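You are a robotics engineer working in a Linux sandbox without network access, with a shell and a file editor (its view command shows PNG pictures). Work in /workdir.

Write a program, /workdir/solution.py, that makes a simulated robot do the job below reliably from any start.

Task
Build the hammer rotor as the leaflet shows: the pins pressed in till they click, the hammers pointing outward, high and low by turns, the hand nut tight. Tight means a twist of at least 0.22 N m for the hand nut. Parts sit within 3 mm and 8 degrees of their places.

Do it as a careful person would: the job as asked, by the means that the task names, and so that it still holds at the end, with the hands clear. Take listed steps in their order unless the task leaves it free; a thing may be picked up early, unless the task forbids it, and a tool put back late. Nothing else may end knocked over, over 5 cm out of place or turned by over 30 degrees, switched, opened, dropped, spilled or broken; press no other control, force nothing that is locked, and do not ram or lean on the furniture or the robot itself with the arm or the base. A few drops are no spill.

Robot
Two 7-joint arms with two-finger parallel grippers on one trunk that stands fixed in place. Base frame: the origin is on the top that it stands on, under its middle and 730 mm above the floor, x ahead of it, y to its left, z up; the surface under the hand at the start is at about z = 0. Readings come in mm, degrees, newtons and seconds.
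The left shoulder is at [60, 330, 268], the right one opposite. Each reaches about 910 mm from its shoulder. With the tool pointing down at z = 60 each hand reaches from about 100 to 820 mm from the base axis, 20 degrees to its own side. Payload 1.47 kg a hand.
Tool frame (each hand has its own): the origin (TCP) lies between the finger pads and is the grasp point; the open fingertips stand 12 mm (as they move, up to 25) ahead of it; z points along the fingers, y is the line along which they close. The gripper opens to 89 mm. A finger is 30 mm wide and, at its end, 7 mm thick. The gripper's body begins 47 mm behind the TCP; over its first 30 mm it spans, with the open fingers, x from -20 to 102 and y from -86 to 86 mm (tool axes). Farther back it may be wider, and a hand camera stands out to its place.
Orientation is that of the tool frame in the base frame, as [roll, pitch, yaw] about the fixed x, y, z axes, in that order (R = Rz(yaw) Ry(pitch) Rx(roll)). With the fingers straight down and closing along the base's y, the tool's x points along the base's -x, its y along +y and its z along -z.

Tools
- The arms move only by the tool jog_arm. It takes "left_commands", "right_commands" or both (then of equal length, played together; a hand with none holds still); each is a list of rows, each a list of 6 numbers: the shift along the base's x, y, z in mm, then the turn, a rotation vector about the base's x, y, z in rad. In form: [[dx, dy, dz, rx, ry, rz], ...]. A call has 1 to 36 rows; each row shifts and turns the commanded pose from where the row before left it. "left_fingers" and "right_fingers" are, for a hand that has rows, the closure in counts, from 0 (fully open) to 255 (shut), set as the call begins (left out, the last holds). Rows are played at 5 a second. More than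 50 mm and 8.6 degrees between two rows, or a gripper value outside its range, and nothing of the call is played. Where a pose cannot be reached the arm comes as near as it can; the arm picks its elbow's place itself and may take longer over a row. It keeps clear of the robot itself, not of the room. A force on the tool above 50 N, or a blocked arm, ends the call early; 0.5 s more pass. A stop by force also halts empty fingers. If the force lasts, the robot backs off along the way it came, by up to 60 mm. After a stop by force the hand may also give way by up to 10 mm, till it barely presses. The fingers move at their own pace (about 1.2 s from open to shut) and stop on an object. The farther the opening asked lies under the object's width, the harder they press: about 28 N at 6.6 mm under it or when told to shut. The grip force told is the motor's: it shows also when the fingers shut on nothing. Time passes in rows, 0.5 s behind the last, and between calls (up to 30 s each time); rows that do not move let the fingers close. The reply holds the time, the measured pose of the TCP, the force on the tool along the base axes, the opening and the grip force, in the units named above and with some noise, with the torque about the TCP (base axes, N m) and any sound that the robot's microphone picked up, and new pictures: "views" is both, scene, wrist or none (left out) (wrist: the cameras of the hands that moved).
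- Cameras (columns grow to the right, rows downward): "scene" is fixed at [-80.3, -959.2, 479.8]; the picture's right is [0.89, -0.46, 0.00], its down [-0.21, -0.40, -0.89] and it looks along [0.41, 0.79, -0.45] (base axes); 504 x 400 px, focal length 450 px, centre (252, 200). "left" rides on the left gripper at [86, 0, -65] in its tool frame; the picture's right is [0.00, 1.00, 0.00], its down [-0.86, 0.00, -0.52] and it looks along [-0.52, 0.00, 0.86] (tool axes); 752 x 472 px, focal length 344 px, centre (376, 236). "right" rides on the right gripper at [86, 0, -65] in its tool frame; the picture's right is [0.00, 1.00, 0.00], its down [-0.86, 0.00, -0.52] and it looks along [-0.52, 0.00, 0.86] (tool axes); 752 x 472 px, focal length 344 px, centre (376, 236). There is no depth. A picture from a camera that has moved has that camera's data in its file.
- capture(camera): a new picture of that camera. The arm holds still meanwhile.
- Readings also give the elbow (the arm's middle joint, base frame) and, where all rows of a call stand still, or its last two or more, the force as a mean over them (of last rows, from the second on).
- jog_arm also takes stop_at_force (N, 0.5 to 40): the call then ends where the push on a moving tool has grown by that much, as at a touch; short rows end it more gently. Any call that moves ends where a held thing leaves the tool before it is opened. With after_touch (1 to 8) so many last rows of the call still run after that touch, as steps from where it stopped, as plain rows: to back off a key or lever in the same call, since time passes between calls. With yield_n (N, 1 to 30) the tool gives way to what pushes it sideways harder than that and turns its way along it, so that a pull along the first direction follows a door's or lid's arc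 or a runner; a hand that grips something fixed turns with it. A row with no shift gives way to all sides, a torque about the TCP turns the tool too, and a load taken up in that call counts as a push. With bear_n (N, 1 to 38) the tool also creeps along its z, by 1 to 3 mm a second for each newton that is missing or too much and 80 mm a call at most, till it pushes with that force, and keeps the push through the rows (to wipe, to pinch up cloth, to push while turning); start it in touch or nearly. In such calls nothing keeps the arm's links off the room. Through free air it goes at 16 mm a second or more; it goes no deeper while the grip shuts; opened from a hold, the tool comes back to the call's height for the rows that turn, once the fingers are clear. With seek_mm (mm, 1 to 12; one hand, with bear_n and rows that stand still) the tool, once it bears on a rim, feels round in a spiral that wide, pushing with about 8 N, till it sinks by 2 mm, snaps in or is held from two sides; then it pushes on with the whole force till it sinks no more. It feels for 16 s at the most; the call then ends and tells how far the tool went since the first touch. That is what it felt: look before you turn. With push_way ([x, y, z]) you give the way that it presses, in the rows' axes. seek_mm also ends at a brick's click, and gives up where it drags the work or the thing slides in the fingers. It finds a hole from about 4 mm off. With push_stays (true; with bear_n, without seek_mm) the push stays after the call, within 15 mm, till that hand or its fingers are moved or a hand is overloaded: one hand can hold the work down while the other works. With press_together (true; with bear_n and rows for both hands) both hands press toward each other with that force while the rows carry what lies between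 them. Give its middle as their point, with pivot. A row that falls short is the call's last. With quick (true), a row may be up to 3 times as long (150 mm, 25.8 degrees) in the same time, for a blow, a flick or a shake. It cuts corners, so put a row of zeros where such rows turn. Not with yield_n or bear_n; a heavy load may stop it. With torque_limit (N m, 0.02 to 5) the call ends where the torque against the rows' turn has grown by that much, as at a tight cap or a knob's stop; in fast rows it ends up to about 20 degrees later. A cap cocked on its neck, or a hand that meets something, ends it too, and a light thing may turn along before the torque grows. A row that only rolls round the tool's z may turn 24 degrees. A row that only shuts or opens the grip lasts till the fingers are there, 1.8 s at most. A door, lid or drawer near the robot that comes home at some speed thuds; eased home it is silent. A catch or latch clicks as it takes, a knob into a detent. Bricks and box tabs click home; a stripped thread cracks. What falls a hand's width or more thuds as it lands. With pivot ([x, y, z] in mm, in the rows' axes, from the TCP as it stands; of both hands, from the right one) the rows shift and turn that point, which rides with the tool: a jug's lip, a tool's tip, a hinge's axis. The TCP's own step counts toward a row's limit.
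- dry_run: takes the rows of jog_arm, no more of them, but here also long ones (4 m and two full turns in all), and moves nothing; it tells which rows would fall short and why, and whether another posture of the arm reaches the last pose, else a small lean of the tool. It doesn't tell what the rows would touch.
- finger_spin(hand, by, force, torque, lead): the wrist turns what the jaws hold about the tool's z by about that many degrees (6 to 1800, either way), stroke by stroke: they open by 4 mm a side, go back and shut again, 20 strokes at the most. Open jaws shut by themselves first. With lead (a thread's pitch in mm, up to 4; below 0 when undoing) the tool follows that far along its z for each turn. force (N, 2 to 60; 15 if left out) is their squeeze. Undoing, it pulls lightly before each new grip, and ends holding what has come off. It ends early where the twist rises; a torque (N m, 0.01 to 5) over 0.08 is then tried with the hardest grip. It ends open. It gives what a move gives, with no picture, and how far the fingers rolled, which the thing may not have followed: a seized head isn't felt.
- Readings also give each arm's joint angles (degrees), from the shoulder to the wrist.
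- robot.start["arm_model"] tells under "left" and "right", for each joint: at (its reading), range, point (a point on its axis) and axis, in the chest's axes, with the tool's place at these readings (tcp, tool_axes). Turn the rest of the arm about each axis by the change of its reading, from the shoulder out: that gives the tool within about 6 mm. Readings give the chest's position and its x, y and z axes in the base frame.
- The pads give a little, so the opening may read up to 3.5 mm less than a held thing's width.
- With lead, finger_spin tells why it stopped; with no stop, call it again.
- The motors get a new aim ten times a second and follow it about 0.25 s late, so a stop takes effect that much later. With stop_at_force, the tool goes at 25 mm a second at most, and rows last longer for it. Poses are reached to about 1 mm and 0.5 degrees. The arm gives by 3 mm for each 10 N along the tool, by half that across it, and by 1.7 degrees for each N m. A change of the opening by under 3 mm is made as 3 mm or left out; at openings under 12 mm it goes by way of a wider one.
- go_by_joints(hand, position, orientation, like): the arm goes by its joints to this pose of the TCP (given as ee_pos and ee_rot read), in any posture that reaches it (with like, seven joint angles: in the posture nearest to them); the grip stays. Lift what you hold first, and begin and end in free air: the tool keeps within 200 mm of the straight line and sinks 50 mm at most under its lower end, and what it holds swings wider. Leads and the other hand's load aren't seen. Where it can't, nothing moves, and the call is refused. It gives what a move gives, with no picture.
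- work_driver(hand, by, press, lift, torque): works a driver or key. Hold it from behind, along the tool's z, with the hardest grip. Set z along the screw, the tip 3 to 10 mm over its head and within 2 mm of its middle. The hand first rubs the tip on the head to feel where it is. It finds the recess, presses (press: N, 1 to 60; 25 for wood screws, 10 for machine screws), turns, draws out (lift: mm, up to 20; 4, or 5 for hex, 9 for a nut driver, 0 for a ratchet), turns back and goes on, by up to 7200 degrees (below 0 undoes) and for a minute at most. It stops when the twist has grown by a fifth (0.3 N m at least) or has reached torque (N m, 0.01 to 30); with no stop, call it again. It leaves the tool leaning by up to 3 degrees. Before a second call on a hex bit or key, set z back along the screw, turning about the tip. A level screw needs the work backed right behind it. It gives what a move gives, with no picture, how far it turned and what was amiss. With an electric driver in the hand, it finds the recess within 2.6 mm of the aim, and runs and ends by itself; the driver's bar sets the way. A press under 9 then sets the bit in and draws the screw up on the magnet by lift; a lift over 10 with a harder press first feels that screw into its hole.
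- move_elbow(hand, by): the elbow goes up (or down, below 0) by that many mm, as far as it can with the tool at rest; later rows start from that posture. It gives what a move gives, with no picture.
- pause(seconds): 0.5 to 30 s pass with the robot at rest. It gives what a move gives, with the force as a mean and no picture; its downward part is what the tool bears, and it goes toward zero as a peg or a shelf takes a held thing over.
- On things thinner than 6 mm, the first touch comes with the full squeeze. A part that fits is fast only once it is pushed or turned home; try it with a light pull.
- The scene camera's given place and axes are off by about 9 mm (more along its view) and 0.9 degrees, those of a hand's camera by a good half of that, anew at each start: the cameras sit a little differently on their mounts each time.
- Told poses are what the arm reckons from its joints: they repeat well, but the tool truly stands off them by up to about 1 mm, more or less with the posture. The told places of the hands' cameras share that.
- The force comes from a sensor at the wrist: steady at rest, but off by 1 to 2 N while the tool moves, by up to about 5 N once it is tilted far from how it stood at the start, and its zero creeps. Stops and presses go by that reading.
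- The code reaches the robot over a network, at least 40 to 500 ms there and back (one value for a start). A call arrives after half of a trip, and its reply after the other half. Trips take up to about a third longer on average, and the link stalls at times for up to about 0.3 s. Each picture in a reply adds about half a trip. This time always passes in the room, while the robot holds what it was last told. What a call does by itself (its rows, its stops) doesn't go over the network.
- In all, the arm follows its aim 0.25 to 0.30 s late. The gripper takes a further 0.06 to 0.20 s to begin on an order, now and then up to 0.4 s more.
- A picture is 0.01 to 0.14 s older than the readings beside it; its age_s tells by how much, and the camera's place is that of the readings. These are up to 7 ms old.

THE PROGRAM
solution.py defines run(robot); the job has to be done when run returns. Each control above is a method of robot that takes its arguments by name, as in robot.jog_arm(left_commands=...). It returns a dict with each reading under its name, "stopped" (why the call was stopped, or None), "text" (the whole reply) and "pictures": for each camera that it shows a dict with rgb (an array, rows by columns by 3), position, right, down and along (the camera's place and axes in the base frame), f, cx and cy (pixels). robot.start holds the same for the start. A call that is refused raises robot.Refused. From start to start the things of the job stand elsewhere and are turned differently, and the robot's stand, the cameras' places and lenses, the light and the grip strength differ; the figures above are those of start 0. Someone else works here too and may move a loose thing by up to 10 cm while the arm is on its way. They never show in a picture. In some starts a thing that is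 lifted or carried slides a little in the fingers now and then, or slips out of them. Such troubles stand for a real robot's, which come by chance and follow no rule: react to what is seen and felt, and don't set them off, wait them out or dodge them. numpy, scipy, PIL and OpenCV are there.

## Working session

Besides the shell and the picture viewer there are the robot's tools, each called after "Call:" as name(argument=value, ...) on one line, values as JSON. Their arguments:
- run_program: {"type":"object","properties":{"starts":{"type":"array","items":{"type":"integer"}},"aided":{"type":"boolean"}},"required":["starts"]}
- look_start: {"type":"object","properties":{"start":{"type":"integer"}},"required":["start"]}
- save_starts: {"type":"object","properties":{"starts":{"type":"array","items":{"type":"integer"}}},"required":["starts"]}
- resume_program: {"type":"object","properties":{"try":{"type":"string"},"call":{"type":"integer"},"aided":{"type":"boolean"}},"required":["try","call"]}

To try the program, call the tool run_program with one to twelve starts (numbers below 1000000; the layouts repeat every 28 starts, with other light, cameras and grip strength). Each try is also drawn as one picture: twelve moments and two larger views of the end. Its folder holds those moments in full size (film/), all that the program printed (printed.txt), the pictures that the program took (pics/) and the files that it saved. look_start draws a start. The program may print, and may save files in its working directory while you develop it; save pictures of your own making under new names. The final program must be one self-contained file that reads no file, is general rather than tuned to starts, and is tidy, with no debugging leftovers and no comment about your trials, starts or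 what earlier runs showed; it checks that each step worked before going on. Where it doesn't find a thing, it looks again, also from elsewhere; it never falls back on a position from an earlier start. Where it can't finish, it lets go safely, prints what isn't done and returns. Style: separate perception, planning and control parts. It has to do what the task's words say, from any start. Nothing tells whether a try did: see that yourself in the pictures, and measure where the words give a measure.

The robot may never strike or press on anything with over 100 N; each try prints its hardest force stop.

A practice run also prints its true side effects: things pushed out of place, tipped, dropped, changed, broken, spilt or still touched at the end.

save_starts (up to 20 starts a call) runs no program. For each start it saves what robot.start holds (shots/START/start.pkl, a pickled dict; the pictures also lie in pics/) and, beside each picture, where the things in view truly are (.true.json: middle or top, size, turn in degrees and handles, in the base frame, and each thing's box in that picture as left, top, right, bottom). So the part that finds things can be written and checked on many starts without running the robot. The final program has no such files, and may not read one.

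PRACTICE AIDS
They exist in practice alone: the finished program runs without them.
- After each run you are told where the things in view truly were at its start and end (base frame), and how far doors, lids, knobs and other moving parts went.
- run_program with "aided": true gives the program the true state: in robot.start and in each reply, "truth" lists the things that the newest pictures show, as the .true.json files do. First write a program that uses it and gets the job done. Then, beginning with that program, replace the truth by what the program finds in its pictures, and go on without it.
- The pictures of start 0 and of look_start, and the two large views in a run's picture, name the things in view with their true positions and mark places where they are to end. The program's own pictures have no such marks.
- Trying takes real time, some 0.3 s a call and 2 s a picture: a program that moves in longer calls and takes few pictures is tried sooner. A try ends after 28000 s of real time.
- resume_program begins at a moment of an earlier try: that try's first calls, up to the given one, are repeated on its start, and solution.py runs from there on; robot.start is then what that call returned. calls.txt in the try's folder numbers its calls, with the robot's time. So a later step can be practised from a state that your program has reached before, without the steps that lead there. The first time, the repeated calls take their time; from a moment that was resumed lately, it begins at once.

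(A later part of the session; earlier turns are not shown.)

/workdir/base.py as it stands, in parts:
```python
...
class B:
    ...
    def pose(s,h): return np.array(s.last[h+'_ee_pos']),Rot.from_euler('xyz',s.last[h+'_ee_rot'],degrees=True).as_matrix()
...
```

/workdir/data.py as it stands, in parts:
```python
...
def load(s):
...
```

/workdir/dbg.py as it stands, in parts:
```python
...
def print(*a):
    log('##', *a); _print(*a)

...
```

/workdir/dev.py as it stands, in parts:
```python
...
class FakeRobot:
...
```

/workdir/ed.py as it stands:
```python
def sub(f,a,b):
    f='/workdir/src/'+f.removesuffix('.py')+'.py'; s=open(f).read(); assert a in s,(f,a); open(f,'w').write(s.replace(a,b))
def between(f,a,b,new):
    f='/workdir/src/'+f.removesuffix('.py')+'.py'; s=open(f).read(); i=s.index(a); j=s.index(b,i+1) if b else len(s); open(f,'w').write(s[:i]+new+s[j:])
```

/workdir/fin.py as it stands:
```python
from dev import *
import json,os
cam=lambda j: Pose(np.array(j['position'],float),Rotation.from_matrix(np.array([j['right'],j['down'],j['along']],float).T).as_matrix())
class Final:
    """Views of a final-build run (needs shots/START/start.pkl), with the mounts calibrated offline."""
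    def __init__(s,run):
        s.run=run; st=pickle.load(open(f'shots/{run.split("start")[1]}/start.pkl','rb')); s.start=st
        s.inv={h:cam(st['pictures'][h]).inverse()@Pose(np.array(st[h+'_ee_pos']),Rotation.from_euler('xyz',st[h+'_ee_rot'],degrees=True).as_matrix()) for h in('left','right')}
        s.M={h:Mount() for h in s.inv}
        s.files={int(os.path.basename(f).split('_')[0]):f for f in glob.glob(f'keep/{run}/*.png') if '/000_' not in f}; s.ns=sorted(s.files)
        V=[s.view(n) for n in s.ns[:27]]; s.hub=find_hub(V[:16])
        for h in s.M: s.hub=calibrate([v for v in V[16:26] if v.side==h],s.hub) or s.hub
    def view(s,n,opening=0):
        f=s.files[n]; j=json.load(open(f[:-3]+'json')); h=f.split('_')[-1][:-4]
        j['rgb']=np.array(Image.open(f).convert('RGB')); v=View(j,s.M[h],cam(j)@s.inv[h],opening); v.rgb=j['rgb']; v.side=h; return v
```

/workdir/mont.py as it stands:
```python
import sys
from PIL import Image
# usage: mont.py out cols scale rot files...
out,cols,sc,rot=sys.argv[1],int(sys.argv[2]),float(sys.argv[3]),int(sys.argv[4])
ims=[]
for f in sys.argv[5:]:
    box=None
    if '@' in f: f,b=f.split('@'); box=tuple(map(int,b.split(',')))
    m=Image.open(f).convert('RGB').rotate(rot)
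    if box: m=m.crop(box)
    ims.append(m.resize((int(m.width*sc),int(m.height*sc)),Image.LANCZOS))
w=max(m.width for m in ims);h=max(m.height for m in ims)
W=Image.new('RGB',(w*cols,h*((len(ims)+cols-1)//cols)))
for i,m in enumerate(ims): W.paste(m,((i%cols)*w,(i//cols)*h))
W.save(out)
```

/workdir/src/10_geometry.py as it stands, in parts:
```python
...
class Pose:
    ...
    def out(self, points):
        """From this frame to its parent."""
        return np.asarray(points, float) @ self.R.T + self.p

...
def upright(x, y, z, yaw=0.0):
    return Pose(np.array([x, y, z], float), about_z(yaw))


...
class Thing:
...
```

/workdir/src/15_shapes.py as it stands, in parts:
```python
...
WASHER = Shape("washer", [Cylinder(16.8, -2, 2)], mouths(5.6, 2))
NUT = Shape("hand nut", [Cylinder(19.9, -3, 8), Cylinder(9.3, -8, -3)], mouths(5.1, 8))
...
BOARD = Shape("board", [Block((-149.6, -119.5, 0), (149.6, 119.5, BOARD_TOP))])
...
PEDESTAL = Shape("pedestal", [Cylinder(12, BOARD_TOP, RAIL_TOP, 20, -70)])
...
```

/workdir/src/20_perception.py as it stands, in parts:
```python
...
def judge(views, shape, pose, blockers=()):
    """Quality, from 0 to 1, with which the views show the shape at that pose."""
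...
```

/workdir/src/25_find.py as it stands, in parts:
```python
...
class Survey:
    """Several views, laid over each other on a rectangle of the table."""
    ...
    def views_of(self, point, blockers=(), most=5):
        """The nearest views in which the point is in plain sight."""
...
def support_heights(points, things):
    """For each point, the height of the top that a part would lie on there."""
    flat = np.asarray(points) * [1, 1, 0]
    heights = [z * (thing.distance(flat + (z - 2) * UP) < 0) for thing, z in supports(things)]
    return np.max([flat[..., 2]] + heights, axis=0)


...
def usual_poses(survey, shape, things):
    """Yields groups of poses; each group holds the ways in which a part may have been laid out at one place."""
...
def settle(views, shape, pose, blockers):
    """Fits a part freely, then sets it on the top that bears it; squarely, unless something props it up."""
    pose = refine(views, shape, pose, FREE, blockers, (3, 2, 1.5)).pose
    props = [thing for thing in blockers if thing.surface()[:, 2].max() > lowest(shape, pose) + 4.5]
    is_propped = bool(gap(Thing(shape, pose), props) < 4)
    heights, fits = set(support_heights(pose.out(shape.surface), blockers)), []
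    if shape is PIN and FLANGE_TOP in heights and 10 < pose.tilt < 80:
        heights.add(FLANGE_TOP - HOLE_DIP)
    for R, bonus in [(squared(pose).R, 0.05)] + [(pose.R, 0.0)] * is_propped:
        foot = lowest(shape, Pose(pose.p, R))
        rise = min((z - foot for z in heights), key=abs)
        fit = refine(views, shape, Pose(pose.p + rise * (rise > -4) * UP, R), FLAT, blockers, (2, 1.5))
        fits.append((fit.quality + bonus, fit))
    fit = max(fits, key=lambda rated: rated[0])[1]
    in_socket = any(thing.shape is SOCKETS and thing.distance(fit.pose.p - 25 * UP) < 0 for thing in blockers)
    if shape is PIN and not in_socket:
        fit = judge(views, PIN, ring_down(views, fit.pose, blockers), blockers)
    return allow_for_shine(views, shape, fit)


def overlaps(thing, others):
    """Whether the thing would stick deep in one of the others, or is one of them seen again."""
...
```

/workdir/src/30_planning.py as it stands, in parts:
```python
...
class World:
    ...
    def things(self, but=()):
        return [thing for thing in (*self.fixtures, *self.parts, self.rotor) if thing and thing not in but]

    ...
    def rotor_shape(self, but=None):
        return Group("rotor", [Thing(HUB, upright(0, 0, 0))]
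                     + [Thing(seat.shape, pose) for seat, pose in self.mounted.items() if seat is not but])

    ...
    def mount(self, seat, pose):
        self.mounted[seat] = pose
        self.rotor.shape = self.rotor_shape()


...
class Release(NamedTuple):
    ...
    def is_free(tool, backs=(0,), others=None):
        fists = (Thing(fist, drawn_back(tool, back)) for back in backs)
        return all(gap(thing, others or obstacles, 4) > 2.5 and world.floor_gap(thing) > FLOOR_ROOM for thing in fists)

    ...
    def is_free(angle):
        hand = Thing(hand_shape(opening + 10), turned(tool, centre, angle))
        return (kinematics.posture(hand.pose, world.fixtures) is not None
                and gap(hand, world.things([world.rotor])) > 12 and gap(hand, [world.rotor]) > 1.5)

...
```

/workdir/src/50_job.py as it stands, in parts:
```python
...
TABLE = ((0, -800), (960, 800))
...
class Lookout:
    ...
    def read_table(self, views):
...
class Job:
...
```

```bash
cd /workdir && sed -n 470,500p src/25_find.py; K=keep/049_start361; ls $K | grep png | sort -n | tr '\n' ' ' | cut -c1-1500; python3 mont.py v/a.png 2 0.9 180 $K/564_left.png $K/568_left.png $K/761_left.png $K/798_left.png $K/595_left.png $K/622_right.png; python3 -c "
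import json,glob
for f in glob.glob('/workdir/shots/361/pics/*.true.json'):
  d=json.load(open(f))
  print(str(d)[:300])"
```

```text
            if merit > least and lacks(parts, part.shape) and not overlaps(part, things + parts):
                parts.append(part)
        return parts

    def last_poses(survey, shape, things):
        return [[part.pose] for part in known if part.shape is shape]

    seen, clear = [], []
    for search, shape in itertools.product((last_poses, usual_poses, fallen_poses, propped_poses), wanted):
        if lacks(clear, shape):
            seen += sightings(survey, shape, search(survey, shape, things + clear), things + clear, doubts)
            clear = choose(CLEARLY_SEEN)
    return choose(-math.inf)


def fit_by_ring(views, pose, blockers):
    """Fit of a pin that lies near that pose: its sides may merge with its shadow, but its snap ring stands out."""
    shifts = grid(9, 0.7)
    shades = np.array([max(ring_shade(views, pose.shifted(shift)), 0) for shift in shifts])
    on_ring = (shades >= 0.5 * shades.max()) & (np.linalg.norm(shifts - shifts[shades.argmax()], axis=1) < 10)
    pose = pose.shifted(shifts[on_ring].mean(0))
    pose = pose @ upright(0, 0, ring_shift(views, pose, -4, 4) or 0)
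    turns = (turned(pose, pose.out(SNAP_RING * UP), angle) for angle in np.arange(-6, 6.1, 0.5))
    fit = max((allow_for_shine(views, PIN, judge(views, PIN, pose, blockers)) for pose in turns),
              key=lambda fit: fit.quality)
    return replace(fit, quality=fit.quality + min(ring_shade(views, fit.pose) - 0.15, 0.2))


def track(views, thing, blockers=(), radius=12):
    """Fit of a thing that is looked for on its support, within radius of where it was."""
    shifted = best_slide(views, thing.shape, [thing.pose], grid(radius, 1), blockers)
000_left.png 000_right.png 000_scene.png 009_right.png 012_right.png 016_right.png 019_right.png 023_right.png 026_right.png 030_right.png 033_right.png 041_left.png 044_left.png 048_left.png 051_left.png 055_left.png 058_left.png 062_left.png 065_left.png 070_left.png 074_left.png 078_left.png 082_left.png 085_left.png 092_right.png 095_right.png 099_right.png 103_right.png 106_right.png 111_right.png 118_right.png 127_right.png 130_right.png 137_right.png 147_right.png 150_right.png 157_right.png 165_right.png 169_right.png 175_right.png 183_right.png 187_right.png 193_right.png 199_right.png 202_right.png 209_right.png 215_right.png 218_right.png 224_right.png 230_right.png 233_right.png 242_right.png 245_right.png 248_right.png 251_right.png 255_right.png 258_right.png 261_right.png 265_right.png 268_right.png 272_right.png 275_right.png 278_right.png 281_right.png 284_right.png 290_left.png 294_left.png 297_left.png 300_left.png 303_left.png 306_left.png 309_left.png 312_left.png 316_left.png 322_left.png 340_left.png 345_right.png 352_right.png 358_right.png 361_right.png 367_right.png 371_right.png 377_right.png 380_right.png 392_right.png 398_right.png 404_right.png 409_right.png 420_right.png 426_right.png 433_right.png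 436_right.png 439_right.png 442_right.png 445_right.png 452_right.png 457_right.png 462_left.png 474_left.png 480_left.png 492_left.png 501_left.png 507_left.png 512_left.png 515_left.png 527_left.png 533_left.png 538_left.png 541_left.png 548_left.pn
{'time_s': 0.0, 'things': [{'name': 'rotor hub', 'centre': [482.0, 26.0, 53.0], 'size': [110.0, 110.0, 107.0], 'yaw': 177.0, 'tilt': 0, 'foot_top_z': [0.0, 107.0], 'box': [252, 175, 295, 223]}, {'name': 'short spacer', 'centre': [189.0, -283.0, 5.0], 'size': [20.0, 19.0, 10.0], 'yaw': -112.0, 'tilt'
{'time_s': 0.0, 'things': [{'name': 'rotor hub', 'centre': [482.0, 26.0, 53.0], 'size': [110.0, 110.0, 107.0], 'yaw': 177.0, 'tilt': 0, 'foot_top_z': [0.0, 107.0], 'box': [469, 180, 561, 270]}, {'name': 'short spacer', 'centre': [189.0, -283.0, 5.0], 'size': [20.0, 19.0, 10.0], 'yaw': -112.0, 'tilt'
{'time_s': 0.0, 'things': [{'name': 'rotor hub', 'centre': [482.0, 26.0, 53.0], 'size': [110.0, 110.0, 107.0], 'yaw': 177.0, 'tilt': 0, 'foot_top_z': [0.0, 107.0], 'box': [146, 159, 258, 265]}, {'name': 'short spacer', 'centre': [189.0, -283.0, 5.0], 'size': [20.0, 19.0, 10.0], 'yaw': -112.0, 'tilt'
```

View /workdir/v/a.png

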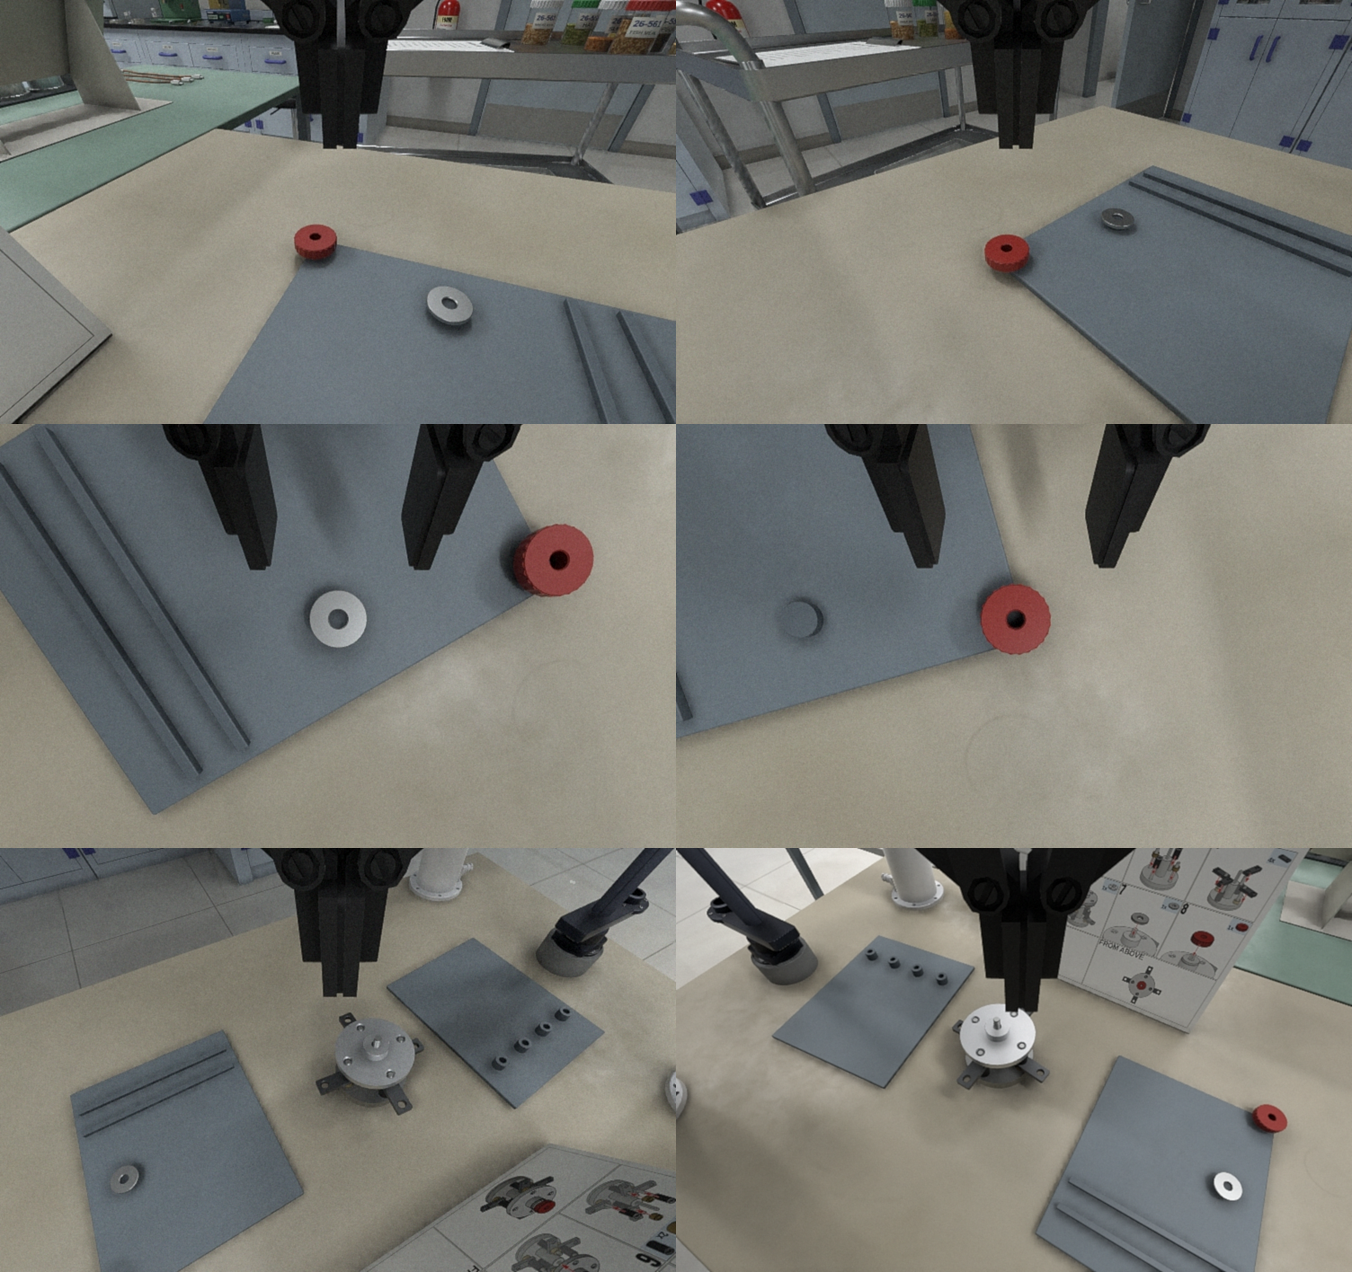

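```bash
cd /workdir && cat mkrec.py; sed -n 1,110p src/30_planning.py; python3 - <<'E'
import glob,json,os
fs=sorted(glob.glob('/workdir/keep/049_start361/*.json'),key=lambda f:int(os.path.basename(f).split('_')[0]))
for f in fs:
    n=int(os.path.basename(f).split('_')[0])
    if 225<n<345 or 505<n<565:
        j=json.load(open(f)); print(n,os.path.basename(f)[4],[round(x) for x in j['position']],end=' | ')
E
```

```text
"""mkrec.py run call n_mounted first_pic last_pic unparked_side : writes runs/<run>/rec.pkl for resuming a final-build run"""
from fin import *
run,call,k,lo,hi,side=sys.argv[1],*map(int,sys.argv[2:6]),sys.argv[6]
F=Final(run); job=Job(FakeRobot(F.start)); w=job.world
for h in job.hands: h.mount=F.M[h.side]; h.parked=h.side!=side
w.rotor=Thing(w.rotor_shape(),F.hub); job.lookout.read_table([F.view(n) for n in F.ns[:16]])
for s in job.seats[:k]: w.mount(s,s.pose)
job.clicked=set(job.seats[:min(k,4)])
V=[F.view(n) for n in F.ns if lo<=n<=hi]; S=Survey(V,*TABLE); vs=S.views_of(w.rotor.pose.p+40*UP,most=3)
G=w.rotor_with(job.seats[k]) if job.seats[k].shape is DISC else w.rotor
w.rotor.pose=max((track(vs,Thing(G.shape,F.hub@upright(0,0,0,q))) for q in (0,90,180,270)),key=lambda f:f.quality).pose
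job.lookout.read_table(V)
src=open('dbg.py').read(); exec(src[src.index('def dump'):src.index('class _Bare')])
print(w.rotor.pose.p,w.rotor.pose.yaw,[(p.shape.name,p.pose.p.round().tolist()) for p in w.parts])
pickle.dump(dict(rec=[dict(n=call,tag='',state=dump(job))],start={k:v for k,v in F.start.items() if k!='pictures'}),open(f'runs/{run}/rec.pkl','wb'))
# ======================================================================================
# Planning: what stands where, the order of work, reach, grasps and routes
# ======================================================================================

PIN_FOOT = 6.0
NUT_TRAVEL = 9.0
NUT_PITCH = 1.5
HOVER = 70.0
LIFT = 30.0
PUSH = 50

# What parts lie on, and the fingertips may come close to; widened, since heights are known better than places.
FLOORS = {shape: Shape("floor", [solid.widened(2) for solid in shape.solids])
          for shape in (BOARD, RAILS, PEDESTAL, FLANGE)}
# The space round the foot of an arm into which the robot does not let a hand.
KEEP_OUT = Shape("keep out", [Cylinder(71, 0, 170)])


@dataclass(eq=False)
class Seat:
    """A place on the rotor for one part, in the hub's frame."""
    shape: Shape
    pose: Pose
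    label: str


def leaflet_steps():
    """The seats of each step of the leaflet; hammers lie high and low by turns."""
    def on_pin(k, shape, foot, label, outward=0.0):
        x, y, _ = (PIN_CIRCLE + outward) * level(90 * k)
        return Seat(shape, upright(x, y, foot - shape.bottom, 90 * k), f"{label} {k + 1}")

    steps = [[], [], [], []]
    for k in range(4):
        lower, upper = (SHORT, LONG) if k % 2 else (LONG, SHORT)
        shelf = FLANGE_TOP + 2 * lower.top
        steps[0].append(on_pin(k, PIN, PIN_FOOT, "pin"))
        steps[1].append(on_pin(k, lower, FLANGE_TOP, "lower spacer"))
        steps[2].append(on_pin(k, HAMMER, shelf, "hammer", HAMMER_HOLE))
        steps[3].append(on_pin(k, upper, shelf + 2 * HAMMER.top, "upper spacer"))
    foot = BOSS_TOP
    for shape in (DISC, WASHER, NUT):
        steps.append([Seat(shape, upright(0, 0, foot - shape.bottom), shape.name)])
        foot += 2 * shape.top
    return [sorted(step, key=lambda seat: seat.pose.p[2]) for step in steps]


class World:
    """What is known to stand on the table."""

    def __init__(self, shoulders):
        self.body = [Thing(TRUNK, upright(0, 0, 0))] + [Thing(ARM_FOOT, upright(x, y, 0)) for x, y, _ in shoulders]
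        self.keep_out = [Thing(KEEP_OUT, upright(x, y, 0)) for x, y, _ in shoulders]
        self.fixtures = list(self.body)
        self.parts = []
        self.mounted = {}
        self.rotor = None
        self.table = None
        self.doubts = []
        self.failed_poses = []

    def things(self, but=()):
        return [thing for thing in (*self.fixtures, *self.parts, self.rotor) if thing and thing not in but]

    def floors(self):
        return [Thing(FLOORS[thing.shape], thing.pose)
                for thing in self.fixtures + [Thing(FLANGE, self.rotor.pose)] if thing.shape in FLOORS]

    def obstacles(self, but=()):
        """Everything but the floors."""
        above_flange = [Thing(SPINDLE, part.pose) if part.shape is HUB else part for part in members([self.rotor])]
        others = [thing for thing in self.things([self.rotor, *but]) if thing.shape not in FLOORS]
        return others + above_flange + self.keep_out

    def loose(self, shape):
        return [part for part in self.parts if part.shape is shape]

    def floor_gap(self, thing):
        return min(thing.surface()[:, 2].min(), gap(thing, self.floors()))

    def missing(self, shape):
        return PART_COUNTS[shape] - len(self.loose(shape)) - sum(seat.shape is shape for seat in self.mounted)

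    def askew(self, limit=5.0):
        """The seats of the hammers that point off outward by more than the limit."""
        return [seat for seat, pose in self.mounted.items()
                if seat.shape is HAMMER and abs(wrap(pose.yaw - seat.pose.yaw)) > limit]

    def has_failed(self, hand, tool):
        """Whether the work at a tool pose much like this one was refused or went wrong."""
        return any(other is hand and length(pose.p - tool.p) < 15 and np.sum(pose.R * tool.R) > 1 + 2 * math.cos(0.3)
                   for other, pose in self.failed_poses)

    def rotor_shape(self, but=None):
        return Group("rotor", [Thing(HUB, upright(0, 0, 0))]
                     + [Thing(seat.shape, pose) for seat, pose in self.mounted.items() if seat is not but])

    def rotor_without(self, seat):
        return Thing(self.rotor_shape(but=seat), self.rotor.pose)

    def rotor_with(self, seat):
        parts = [*self.rotor_shape(but=seat).members, Thing(seat.shape, seat.pose)]
        return Thing(Group("rotor", parts), self.rotor.pose)

    def mount(self, seat, pose):
        self.mounted[seat] = pose
        self.rotor.shape = self.rotor_shape()


class Kinematics:
230 r [520, 150, 206] | 233 r [192, 238, 182] | 242 r [104, 110, 280] | 245 r [328, 241, 280] | 248 r [330, -20, 281] | 251 r [337, 79, 310] | 255 r [602, 127, 310] | 258 r [511, -127, 310] | 261 r [330, -589, 441] | 265 r [501, -518, 441] | 268 r [330, -330, 440] | 272 r [500, -260, 440] | 275 r [641, -191, 441] | 278 r [576, -136, 441] | 281 r [490, -61, 441] | 284 r [291, -90, 441] | 290 l [331, 590, 441] | 294 l [501, 520, 441] | 297 l [331, 330, 441] | 300 l [501, 260, 441] | 303 l [641, 191, 441] | 306 l [575, 135, 441] | 309 l [490, 61, 440] | 312 l [290, 90, 441] | 316 l [304, 90, 181] | 322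 l [506, -99, 227] | 340 l [504, -100, 205] | 507 l [492, 161, 215] | 512 l [492, 161, 206] | 515 l [-24, -125, 130] | 527 l [231, -131, 171] | 533 l [467, -102, 216] | 538 l [467, -101, 206] | 541 l [758, -32, 179] | 548 l [555, -22, 223] | 554 l [555, -22, 205] | 557 l [869, 114, 199] | 564 l [673, 30, 213] | 
```

```bash
cd /workdir && cat > t70.py <<'E'
from fin import *
F=Final('049_start361'); job=Job(FakeRobot(F.start)); w=job.world
for h in job.hands: h.mount=F.M[h.side]
w.rotor=Thing(w.rotor_shape(),F.hub)
def show(tag,V):
    S=Survey(V,*TABLE)
    print(tag,[(p.shape.name,p.pose.p.round().tolist(),round(p.pose.tilt),round(judge(S.views_of(p.pose.p,w.fixtures),p.shape,p.pose).quality,2)) for p in w.parts if p.shape in (WASHER,NUT)])
    print('  fix',[(t.shape.name,t.pose.p.round().tolist(),round(t.pose.yaw)) for t in w.fixtures[3:]])
    P=np.array([843,1,17.]); things=w.things([p for p in w.parts if p.shape is WASHER])
    vs=S.views_of(P,things); print('  views of washer',len(vs),'free',is_free(S,P,things),'peaks',[p.p.round().tolist() for g in usual_poses(S,WASHER,things) for p in g])
    if vs:
        f=settle(vs,WASHER,upright(*P),things); print('  settle',f.quality,f.points,f.pose.p.round(1))
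V=[F.view(n) for n in F.ns[:16]]; job.lookout.read_table(V); show('first',V)
for s in job.seats[:5]: w.mount(s,s.pose)
V=[F.view(n) for n in F.ns if 242<=n<=312]; job.lookout.read_table(V); show('second',V)
for s in job.seats[:17]: w.mount(s,s.pose)
V=[F.view(n) for n in F.ns if 564<=n<=631]; job.lookout.read_table(V); show('third',V)
V=[F.view(n) for n in F.ns if 564<=n<=684]; job.lookout.read_table(V); show('third+',V)
V=[F.view(n) for n in F.ns if 687<=n<=755]; job.lookout.read_table(V); show('fourth',V)
E
python3 t70.py; python3 mont.py v/a.png 1 1 180 keep/049_start361/557_left.png
```

```text
first [('washer', [844.0, 1.0, 18.0], 0, 0.66), ('hand nut', [881.0, 110.0, 16.0], 0, 0.63)]
  fix [('board', [222.0, 24.0, 0.0], 96), ('sockets', [222.0, 24.0, 0.0], 96), ('board', [774.0, -20.0, 0.0], 90), ('rails', [774.0, -20.0, 0.0], 90), ('pedestal', [774.0, -20.0, 0.0], 90), ('leaflet', [531.0, 240.0, 0.0], 89)]
  views of washer 4 free True peaks [[845.0, 0.0, 17.0], [885.0, 112.0, 17.0], [254.0, -101.0, 17.0], [298.0, -102.0, 17.0]]
  settle 0.6588347894757304 314 [844.2   0.6  17.6]
second [('hand nut', [881.0, 111.0, 16.0], 0, 0.67), ('washer', [869.0, 107.0, 10.0], 0, 0.27)]
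  fix [('board', [222.0, 24.0, 0.0], 95), ('sockets', [222.0, 24.0, 0.0], 95), ('board', [773.0, -19.0, 0.0], 90), ('rails', [773.0, -19.0, 0.0], 90), ('pedestal', [773.0, -19.0, 0.0], 90), ('leaflet', [531.0, 240.0, 0.0], 89)]
  views of washer 4 free True peaks [[844.0, 1.0, 17.0], [884.0, 112.0, 17.0], [636.0, 2.0, 17.0], [720.0, 9.0, 17.0]]
  settle 0.7354076397911928 313 [844.4   0.9  15.2]
third [('hand nut', [877.0, 126.0, 16.0], 0, 0.6)]
  fix [('board', [222.0, 24.0, 0.0], 96), ('sockets', [222.0, 24.0, 0.0], 96), ('board', [774.0, -19.0, 0.0], 90), ('rails', [774.0, -19.0, 0.0], 90), ('pedestal', [774.0, -19.0, 0.0], 90), ('leaflet', [531.0, 240.0, 0.0], 89)]
  views of washer 5 free True peaks [[844.0, 1.0, 17.0], [880.0, 128.0, 17.0], [296.0, 116.0, 17.0], [564.0, 536.0, 17.0]]
  settle 0.6461542062807326 392 [843.9   0.9  16. ]
third+ [('hand nut', [877.0, 126.0, 16.0], 0, 0.6)]
  fix [('board', [222.0, 24.0, 0.0], 96), ('sockets', [222.0, 24.0, 0.0], 96), ('board', [774.0, -19.0, 0.0], 90), ('rails', [774.0, -19.0, 0.0], 90), ('pedestal', [774.0, -19.0, 0.0], 90), ('leaflet', [531.0, 241.0, 0.0], 89)]
  views of washer 5 free True peaks [[844.0, 1.0, 17.0], [880.0, 128.0, 17.0], [296.0, 116.0, 17.0], [882.0, -415.0, 17.0]]
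  settle 0.6461542062807326 392 [843.9   0.9  16. ]
fourth [('washer', [844.0, 1.0, 16.0], 0, 0.64), ('hand nut', [877.0, 125.0, 16.0], 0, 0.65)]
  fix [('board', [222.0, 24.0, 0.0], 96), ('sockets', [222.0, 24.0, 0.0], 96), ('board', [774.0, -19.0, 0.0], 90), ('rails', [774.0, -19.0, 0.0], 90), ('pedestal', [774.0, -19.0, 0.0], 90), ('leaflet', [531.0, 240.0, 0.0], 89)]
  views of washer 5 free True peaks [[844.0, 1.0, 17.0], [880.0, 128.0, 17.0], [296.0, 116.0, 17.0], [562.0, 536.0, 17.0]]
  settle 0.6426239738020822 392 [844.2   0.9  16. ]
```

View /workdir/v/a.png

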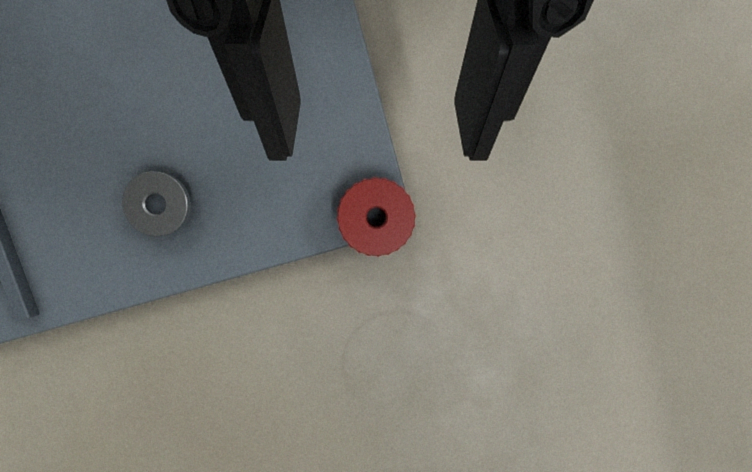

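```bash
cd /workdir && cat src/15_shapes.py | sed -n 1,60p; grep -n "def surface" -A12 src/10_geometry.py | head -70; python3 - <<'E'
from dev import *
ped=Thing(PEDESTAL,upright(774,-19,0,90)); board=Thing(BOARD,upright(774,-19,0,90))
for z in (15.2,16,16.5,17):
    p=upright(844,1,z); print(z,'overlaps',overlaps(Thing(WASHER,p),[ped]),'heights',set(support_heights(p.out(WASHER.surface),[ped,board])))
E
```

```text
def mouths(radius, half_height, x=0.0):
    return [Ring(radius, side * half_height, side, x) for side in (1, -1)]


PIN_CIRCLE = 42.0
FLANGE_TOP = 18.0
BOSS_TOP = 67.0
SHAFT_TOP = 106.6
BOARD_TOP = 8.0
RAIL_TOP = 15.0
HAMMER_HOLE = 18.0
SNAP_RING = -29.3
HOLES = [PIN_CIRCLE * level(90 * k) for k in range(4)]
SOCKET_PLACES = [(84.0, y) for y in (-84.0, -28.0, 28.0, 84.0)]

# The hub and the boards have their origin on the table, the loose parts in their middle.
HUB = Shape("rotor hub",
            [Cylinder(55, 0, FLANGE_TOP, rims=(False, True)), Cylinder(15, FLANGE_TOP, BOSS_TOP),
             Cylinder(5, BOSS_TOP, SHAFT_TOP, rims=(False, False))],
            [Ring(6.0, FLANGE_TOP, 1, x, y) for x, y, _ in HOLES] + [Ring(3.8, SHAFT_TOP)])
FLANGE = Shape("flange", HUB.solids[:1])
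SPINDLE = Shape("spindle", HUB.solids[1:])
PIN = Shape("pin", [Cylinder(4.9, SNAP_RING, 32.8), Cylinder(3.3, -35, 35)])
PIN_CAP = Shape("pin cap", [Cylinder(4.9, 31, 32.8, rims=(False, True)), Cylinder(3.3, 33, 35, rims=(False, True))])
PIN_HEAD = Shape("pin head", [Cylinder(4.9, 20, 32.8, rims=(False, True)), Cylinder(3.3, 30, 35, rims=(False, True))])
LONG = Shape("long spacer", [Cylinder(9.75, -14.6, 14.6), Cylinder(9, -15, 15, rims=None)], mouths(5.4, 14.6))
SHORT = Shape("short spacer", [Cylinder(9.75, -4.6, 4.6), Cylinder(9, -5, 5, rims=None)], mouths(5.4, 4.6))
HAMMER = Shape("hammer", [Block((-29, -11, -4), (29, 11, 4))],
               mouths(5.8, 4, HAMMER_HOLE) + mouths(5.8, 4, -HAMMER_HOLE))
DISC = Shape("rotor disc", [Cylinder(17.7, -2, 12), Cylinder(55, -12, -2)],
             [Ring(5.5, 12)] + [Ring(6.7, -2, 1, x, y) for x, y, _ in HOLES])
WASHER = Shape("washer", [Cylinder(16.8, -2, 2)], mouths(5.6, 2))
NUT = Shape("hand nut", [Cylinder(19.9, -3, 8), Cylinder(9.3, -8, -3)], mouths(5.1, 8))
PART_COUNTS = {DISC: 1, HAMMER: 4, WASHER: 1, NUT: 1, PIN: 4, SHORT: 4, LONG: 4}
ONE_WAY_UP = (PIN, DISC, NUT)

BOARD = Shape("board", [Block((-149.6, -119.5, 0), (149.6, 119.5, BOARD_TOP))])
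SOCKETS = Shape("sockets", [Cylinder(10.5, BOARD_TOP, 23.8, x, y) for x, y in SOCKET_PLACES],
                [Ring(6.1, 23.8, 1, x, y) for x, y in SOCKET_PLACES])
RAILS = Shape("rails", [Block((x - 3, -108, BOARD_TOP), (x + 3, 108, RAIL_TOP)) for x in (-107.5, -72.5)])
PEDESTAL = Shape("pedestal", [Cylinder(12, BOARD_TOP, RAIL_TOP, 20, -70)])

# The leaflet's x runs up its face from the middle of its foot; the stand lies behind that face.
LEAFLET_WIDTH, LEAFLET_SLOPE = 414.0, 61.0
SHEET = Shape("sheet", [Block((0, -LEAFLET_WIDTH / 2, -1), (308, LEAFLET_WIDTH / 2, 0))])
LEAFLET = Shape("leaflet", [Block((0, -LEAFLET_WIDTH / 2, -180), (310, LEAFLET_WIDTH / 2, 0))])

ARM_FOOT = Shape("arm foot", [Cylinder(65, 0, 16), Cylinder(50, 16, 170), Cylinder(72, 170, 330)])
TRUNK = Shape("trunk", [Cylinder(58, 0, 130), Cylinder(35, 130, 600, x=-20)])
HAND_CAMERA = np.array([86.0, 0.0, -65.0])
PAD_HALF_WIDTH = 15.5
WIDEST = 89.0


def swung(hammer, angle, sag=0.0):
    """Pose of a hammer once it has swung about its pin, and sagged over the rim of its spacer."""
    return (hammer @ upright(-HAMMER_HOLE, 0, 0, angle) @ Pose(np.array([8.0, 0, -4]), about_y(sag))
            @ upright(HAMMER_HOLE - 8, 0, 4))


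170:    def surface(self):
171-        heights = np.linspace(self.z0, self.z1, int((self.z1 - self.z0) / 12) + 2)
172-        return np.vstack([self.rim[0][::3] + self.foot + z * UP for z in heights])
173-
174-
175-class Block:
176-    """Solid box between two corners."""
177-
178-    def __init__(self, low, high):
179-        self.low, self.high = np.array(low, float), np.array(high, float)
180-        self.lines = []
181-        for along in range(3):
182-            across = [k for k in range(3) if k != along]
--
209:    def surface(self):
210-        return np.vstack([np.vstack([line[::3], line[-1:]]) for *_, line in self.lines])
211-
212-
213-class Ring:
214-    """Circular edge in a face that looks up (facing 1) or down (-1), such as the mouth of a bore."""
215-
216-    def __init__(self, radius, z, facing=1, x=0.0, y=0.0):
217-        self.radius, self.facing = radius, facing
218-        self.centre = np.array([x, y, z], float)
219-        points, _, self.tangent = circle(radius, int(12 + 1.6 * radius))
220-        self.points = points + self.centre
221-
--
259:    def surface(self):
260-        return self.pose.out(self.shape.surface)
261-
262-    def hides(self, points, eye):
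263-        return self.shape.hides(self.pose.into(points), self.pose.into(eye))
264-
265-
266-class Group:
267-    """Things that keep their places to each other; serves as one shape."""
268-
269-    def __init__(self, name, members):
270-        self.name, self.members = name, list(members)
271-        self.surface = np.vstack([member.surface() for member in self.members])
15.2 overlaps True heights {np.float64(8.0)}
16 overlaps False heights {np.float64(8.0)}
16.5 overlaps False heights {np.float64(8.0)}
17 overlaps False heights {np.float64(8.0)}
```

```bash
cd /workdir && PYTHONPATH=. python3 - <<'E'
from ed import *
sub('25_find.py','heights, fits = set(support_heights(pose.out(shape.surface), blockers)), []','heights, fits = set(support_heights([pose.p, *pose.out(shape.surface)], blockers)), []')
E
head -20 dev.py; python3 t70.py | grep -v -E "fix|views of"
python3 - <<'E'
import glob,json,os
for s in (364,370,371):
  print('\n',s)
  fs=sorted(glob.glob(f'/workdir/keep/049_start{s}/*.json'),key=lambda f:int(os.path.basename(f).split('_')[0]))
  for f in fs[29:]:
    n=int(os.path.basename(f).split('_')[0]); j=json.load(open(f))
    if j['position'][2]>430: print('S',end=''); continue
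    print(' ',n,os.path.basename(f).split('_')[1][0],*[round(x) for x in j['position']],end=' |',sep=' ')
E
```

```text
import glob,sys,time
from data import *
for f in sorted(glob.glob('/workdir/src/*.py')): exec(compile(open(f).read(),f,'exec'),globals())
np.set_printoptions(precision=2,suppress=True,linewidth=200)
def mkview(l,mounts):
    h=l['h']; r=l['read']
    return View(l['pic'],mounts[h],Pose(np.array(r[h+'_ee_pos']),Rotation.from_euler('xyz',r[h+'_ee_rot'],degrees=True).as_matrix()),r[h+'_grip_width'])
def draw(view,things,centre=None,r=100,size=400,blockers=(),gain=1.3):
    if centre is None: c=np.array([376,236]); w,h=376,236; k=size/752
    else: c=view.project(np.array(centre,float)).round(); w=h=r; k=size/(2*r)
    M=np.array([[k,0,-k*(c[0]-w)],[0,k,-k*(c[1]-h)]],float)
    im=cv2.warpAffine(np.clip(view.rgb*gain,0,255).astype('uint8'),M,(int(2*w*k),int(2*h*k)),flags=cv2.INTER_CUBIC)
    for t in things:
        _,px,_=view.outline(t.shape,t.pose,[b for b in blockers if b is not t])
        for p in px@M[:,:2].T+M[:,2]: cv2.circle(im,tuple(np.round(p).astype(int).tolist()),1 if k>1.5 else 0,(0,255,0),-1)
    return im
def save(ims,cols,f='v/a.png'):
    ims=list(ims)
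    while len(ims)%cols: ims.append(ims[0]*0)
    Image.fromarray(np.vstack([np.hstack(ims[i:i+cols]) for i in range(0,len(ims),cols)])).save('/workdir/'+f)
first [('washer', [844.0, 1.0, 17.0], 0, 0.65), ('hand nut', [881.0, 110.0, 16.0], 0, 0.63)]
  settle 0.6505121205290532 314 [844.4   0.6  17. ]
second [('washer', [844.0, 1.0, 17.0], 0, 0.68), ('hand nut', [881.0, 111.0, 16.0], 0, 0.67)]
  settle 0.6828844538650453 313 [843.8   0.8  17. ]
third [('washer', [843.0, 1.0, 17.0], 0, 0.61), ('hand nut', [877.0, 126.0, 16.0], 0, 0.6)]
  settle 0.6172438589941114 392 [843.4   0.9  17. ]
third+ [('washer', [843.0, 1.0, 17.0], 0, 0.61), ('hand nut', [877.0, 126.0, 16.0], 0, 0.6)]
  settle 0.6172438589941114 392 [843.4   0.9  17. ]
fourth [('hand nut', [877.0, 125.0, 16.0], 0, 0.65), ('washer', [844.0, 1.0, 17.0], 0, 0.63)]
  settle 0.6259994743979524 392 [843.9   0.9  17. ]

 364
  116 r 504 139 209 |  123 r 499 -109 252 |  130 r 498 -109 202 |  134 r 513 188 209 |  141 r 363 -43 254 |  149 r 363 -44 202 |  156 l 529 143 210 |  163 l 281 -238 252 |  170 l 281 -240 200 |  173 l 539 218 211 |  180 l 438 -287 254 |  189 l 438 -286 198 |  195 r 339 143 171 |  204 r 138 71 280 |  207 r 363 202 280 |  210 r 365 -60 280 |  214 r 266 -69 308 |  217 r 532 -116 307 |  220 r 358 -322 307 |SSSSSSSSSSSSSSSS  281 r 291 128 170 |  287 r 370 -44 214 |  293 r 370 -42 205 |  296 r 416 196 170 |  303 r 456 -273 213 |  308 r 455 -273 204 |  311 r 572 120 180 |  318 r 504 -125 225 |  323 r 503 -125 205 |  328 l 576 151 181 |  335 l 280 -238 224 |  340 l 282 -241 205 |  346 r 386 -392 177 |  352 r 400 -200 213 |  358 r 399 -202 205 |  361 r 367 -452 176 |  368 r 436 -296 213 |  374 r 435 -299 205 |  377 r 362 -506 177 |  384 r 514 -120 213 |  390 r 514 -120 205 |  393 r 378 -556 177 |  400 r 420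 -156 214 |  406 r 421 -154 205 |  409 r 359 332 181 |  415 r 361 -45 225 |  422 r 360 -45 205 |  427 l 495 247 182 |  433 l 441 -285 227 |  440 l 440 -285 205 |  445 r 171 106 161 |  451 r 501 -115 212 |  456 r 502 -115 205 |  459 r 253 288 170 |  466 r 432 -182 214 |  471 r 433 -181 205 |  474 r 266 -70 308 |  477 r 532 -116 309 |  480 r 359 -323 308 |  484 r 528 -410 179 |  490 r 456 -116 224 |  496 r 456 -118 205 |  499 r 461 -603 173 |  505 r 465 -138 210 |  512 r 465 -137 216 |  515 r 574 -563 172 |  521 r 454 -117 217 |  528 r 327 -234 233 |  533 r 300 -180 233 |  575 r 266 -71 308 |  578 r 532 -116 308 |  582 r 360 -323 308 |
 370
  119 l 537 365 210 |  127 l 478 303 254 |  135 l 478 304 201 |  138 l 533 449 208 |  145 l 333 308 253 |  155 l 334 308 202 |  158 l 533 506 210 |  165 l 366 82 254 |  174 l 365 84 202 |  178 l 529 571 210 |  184 l 509 141 254 |  193 l 508 141 201 |  197 l 387 353 170 |  203 l 444 215 214 |  209 l 445 214 205 |  212 l 298 573 170 |  219 l 519 177 214 |  225 l 518 176 205 |  228 l 438 394 181 |  234 l 474 306 225 |  246 l 472 310 205 |  250 l 440 587 181 |  256 l 368 82 225 |  262 l 368 83 205 |  265 l 363 -76 176 |  271 l 426 191 214 |  278 l 427 190 206 |  281 l 338 -134 177 |  288 l 519 145 214 |  294 l 520 145 205 |  297 l 329 -188 177 |  304 l 458 328 215 |  310 l 457 328 204 |  313 l 341 -240 177 |  320 l 412 238 214 |  326 l 412 238 205 |  329 l 595 620 173 |  336 l 318 301 226 |  341 l 319 300 205 |  344 l 533 296 170 |  356 l 503 411 100 |  368 l 420 504 181 |  375 l 522 177 225 |  381 l 521 176 205 |  384 l 309 603 170 |  392 l 275 392 279 |  396 l 363 638 279 |  400 l 106 593 280 |  404 l 277 107 309 |  407 l 543 154 309 |  410 l 370 361 309 |SSSSSSSSSSSSSSSS  469 l 361 592 171 |  476 l 447 321 214 |  490 l 445 324 205 |  493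 l 283 454 117 |  505 l 403 433 170 |  511 l 339 92 214 |  526 l 336 93 205 |  529 l 503 -62 183 |  535 l 484 211 225 |  541 l 484 210 205 |  544 l 278 105 310 |  547 l 542 152 309 |  550 l 370 358 309 |  554 l 389 -311 172 |  560 l 474 167 210 |  572 l 473 168 216 |  577 r 548 -250 172 |  584 r 421 288 217 |  591 r 378 121 232 |  596 l 330 261 232 |  640 l 278 106 310 |  643 l 543 152 310 |  646 l 369 359 311 |
 371
  112 r 250 105 341 |  116 r 514 -46 342 |  119 r 234 -87 234 |  123 r 358 64 234 |  126 r 426 -119 234 |SSSSSSSSSSSSSSSS  188 l 479 130 210 |  195 l 426 45 254 |  203 l 425 45 200 |  206 l 481 190 210 |  213 l 216 -28 253 |  221 l 217 -29 201 |  224 l 484 256 209 |  231 l 295 -168 255 |  239 l 294 -168 200 |  242 l 488 341 210 |  249 l 442 -124 254 |  256 l 443 -124 199 |  280 r 276 366 171 |  287 r 240 32 216 |  292 r 242 33 205 |  300 r 272 352 170 |  307 r 454 -124 216 |  312 r 454 -122 205 |  315 r 304 239 181 |  322 r 418 52 225 |  327 r 421 50 204 |  332 l 428 286 182 |  339 l 305 -171 225 |  344 l 304 -169 205 |  350 r 332 -280 152 |  356 r 203 27 192 |  362 r 187 38 182 |  366 r 340 -342 154 |  372 r 476 -125 192 |  380 r 493 -130 182 |  383 r 346 -394 152 |  389 r 413 89 191 |  395 r 425 99 182 |  399 r 335 -446 176 |  405 r 359 -16 213 |  411 r 358 -16 205 |  417 l 450 287 181 |  423 l 216 -30 224 |  428 l 217 -28 205 |  431 l 645 336 92 |  443 l 626 272 173 |  449 l 440 -129 226 |  455 l 439 -130 205 |  461 r 88 91 161 |  475 l 305 132 171 |  481 l 403 65 216 |  486 l 404 66 205 |  493 r 196 333 168 |  507 l 310 140 171 |  513 l 282 -163 214 |  519 l 283 -163 204 |  524 r 488 -319 179 |  530 r 427 -47 223 |  536 r 428 -46 205 |  539 r 431 -462 172 |  546 r 400 15 210 |  570 r 376 32 209 |  579 r 200 3 280 |  583 r 457 50 280 |  586 r 367 -195 280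 |  589 r 195 5 307 |  592 r 460 54 307 |  595 r 368 -200 307 |SSSSSSSSSSSSSSSS  653 r 426 -322 170 |  660 r 422 -10 213 |  670 r 429 -40 213 |  673 r 361 -43 247 |  690 r 338 -49 249 |  693 r 554 -472 173 |  702 r 225 -77 279 |  705 r 482 -31 280 |  708 r 394 -278 280 |  711 r 195 5 309 |  714 r 459 54 310 |  717 r 369 -201 310 |SSSSSSSSSSSSSSSS  779 l 132 -160 91 |  785 l 106 -138 279 |  791 l 275 -340 279 |  794 l 364 -94 280 |  798 l 183 -46 309 |  801 l 418 -182 309 |  804 l 417 87 309 |SSSSSSSSSSSSSSSS  860 r 427 -238 91 |  871 r 272 -451 140 |  876 r 253 -222 280 |  879 r 479 -352 279 |  882 r 253 -483 280 |  885 r 194 6 308 |  888 r 458 54 307 |  891 r 367 -200 308 |SSSSSSSSSSSSSSSS  947 l 351 -276 184 |  962 l 71 -115 118 |  973 l 223 -275 164 |  976 l 229 -278 164 |  982 l 348 -134 216 |  989 l 265 -4 233 |  994 l 315 36 232 |  1035 l 186 -48 310 |  1038 l 419 -183 310 |  1041 l 420 88 310 |
```

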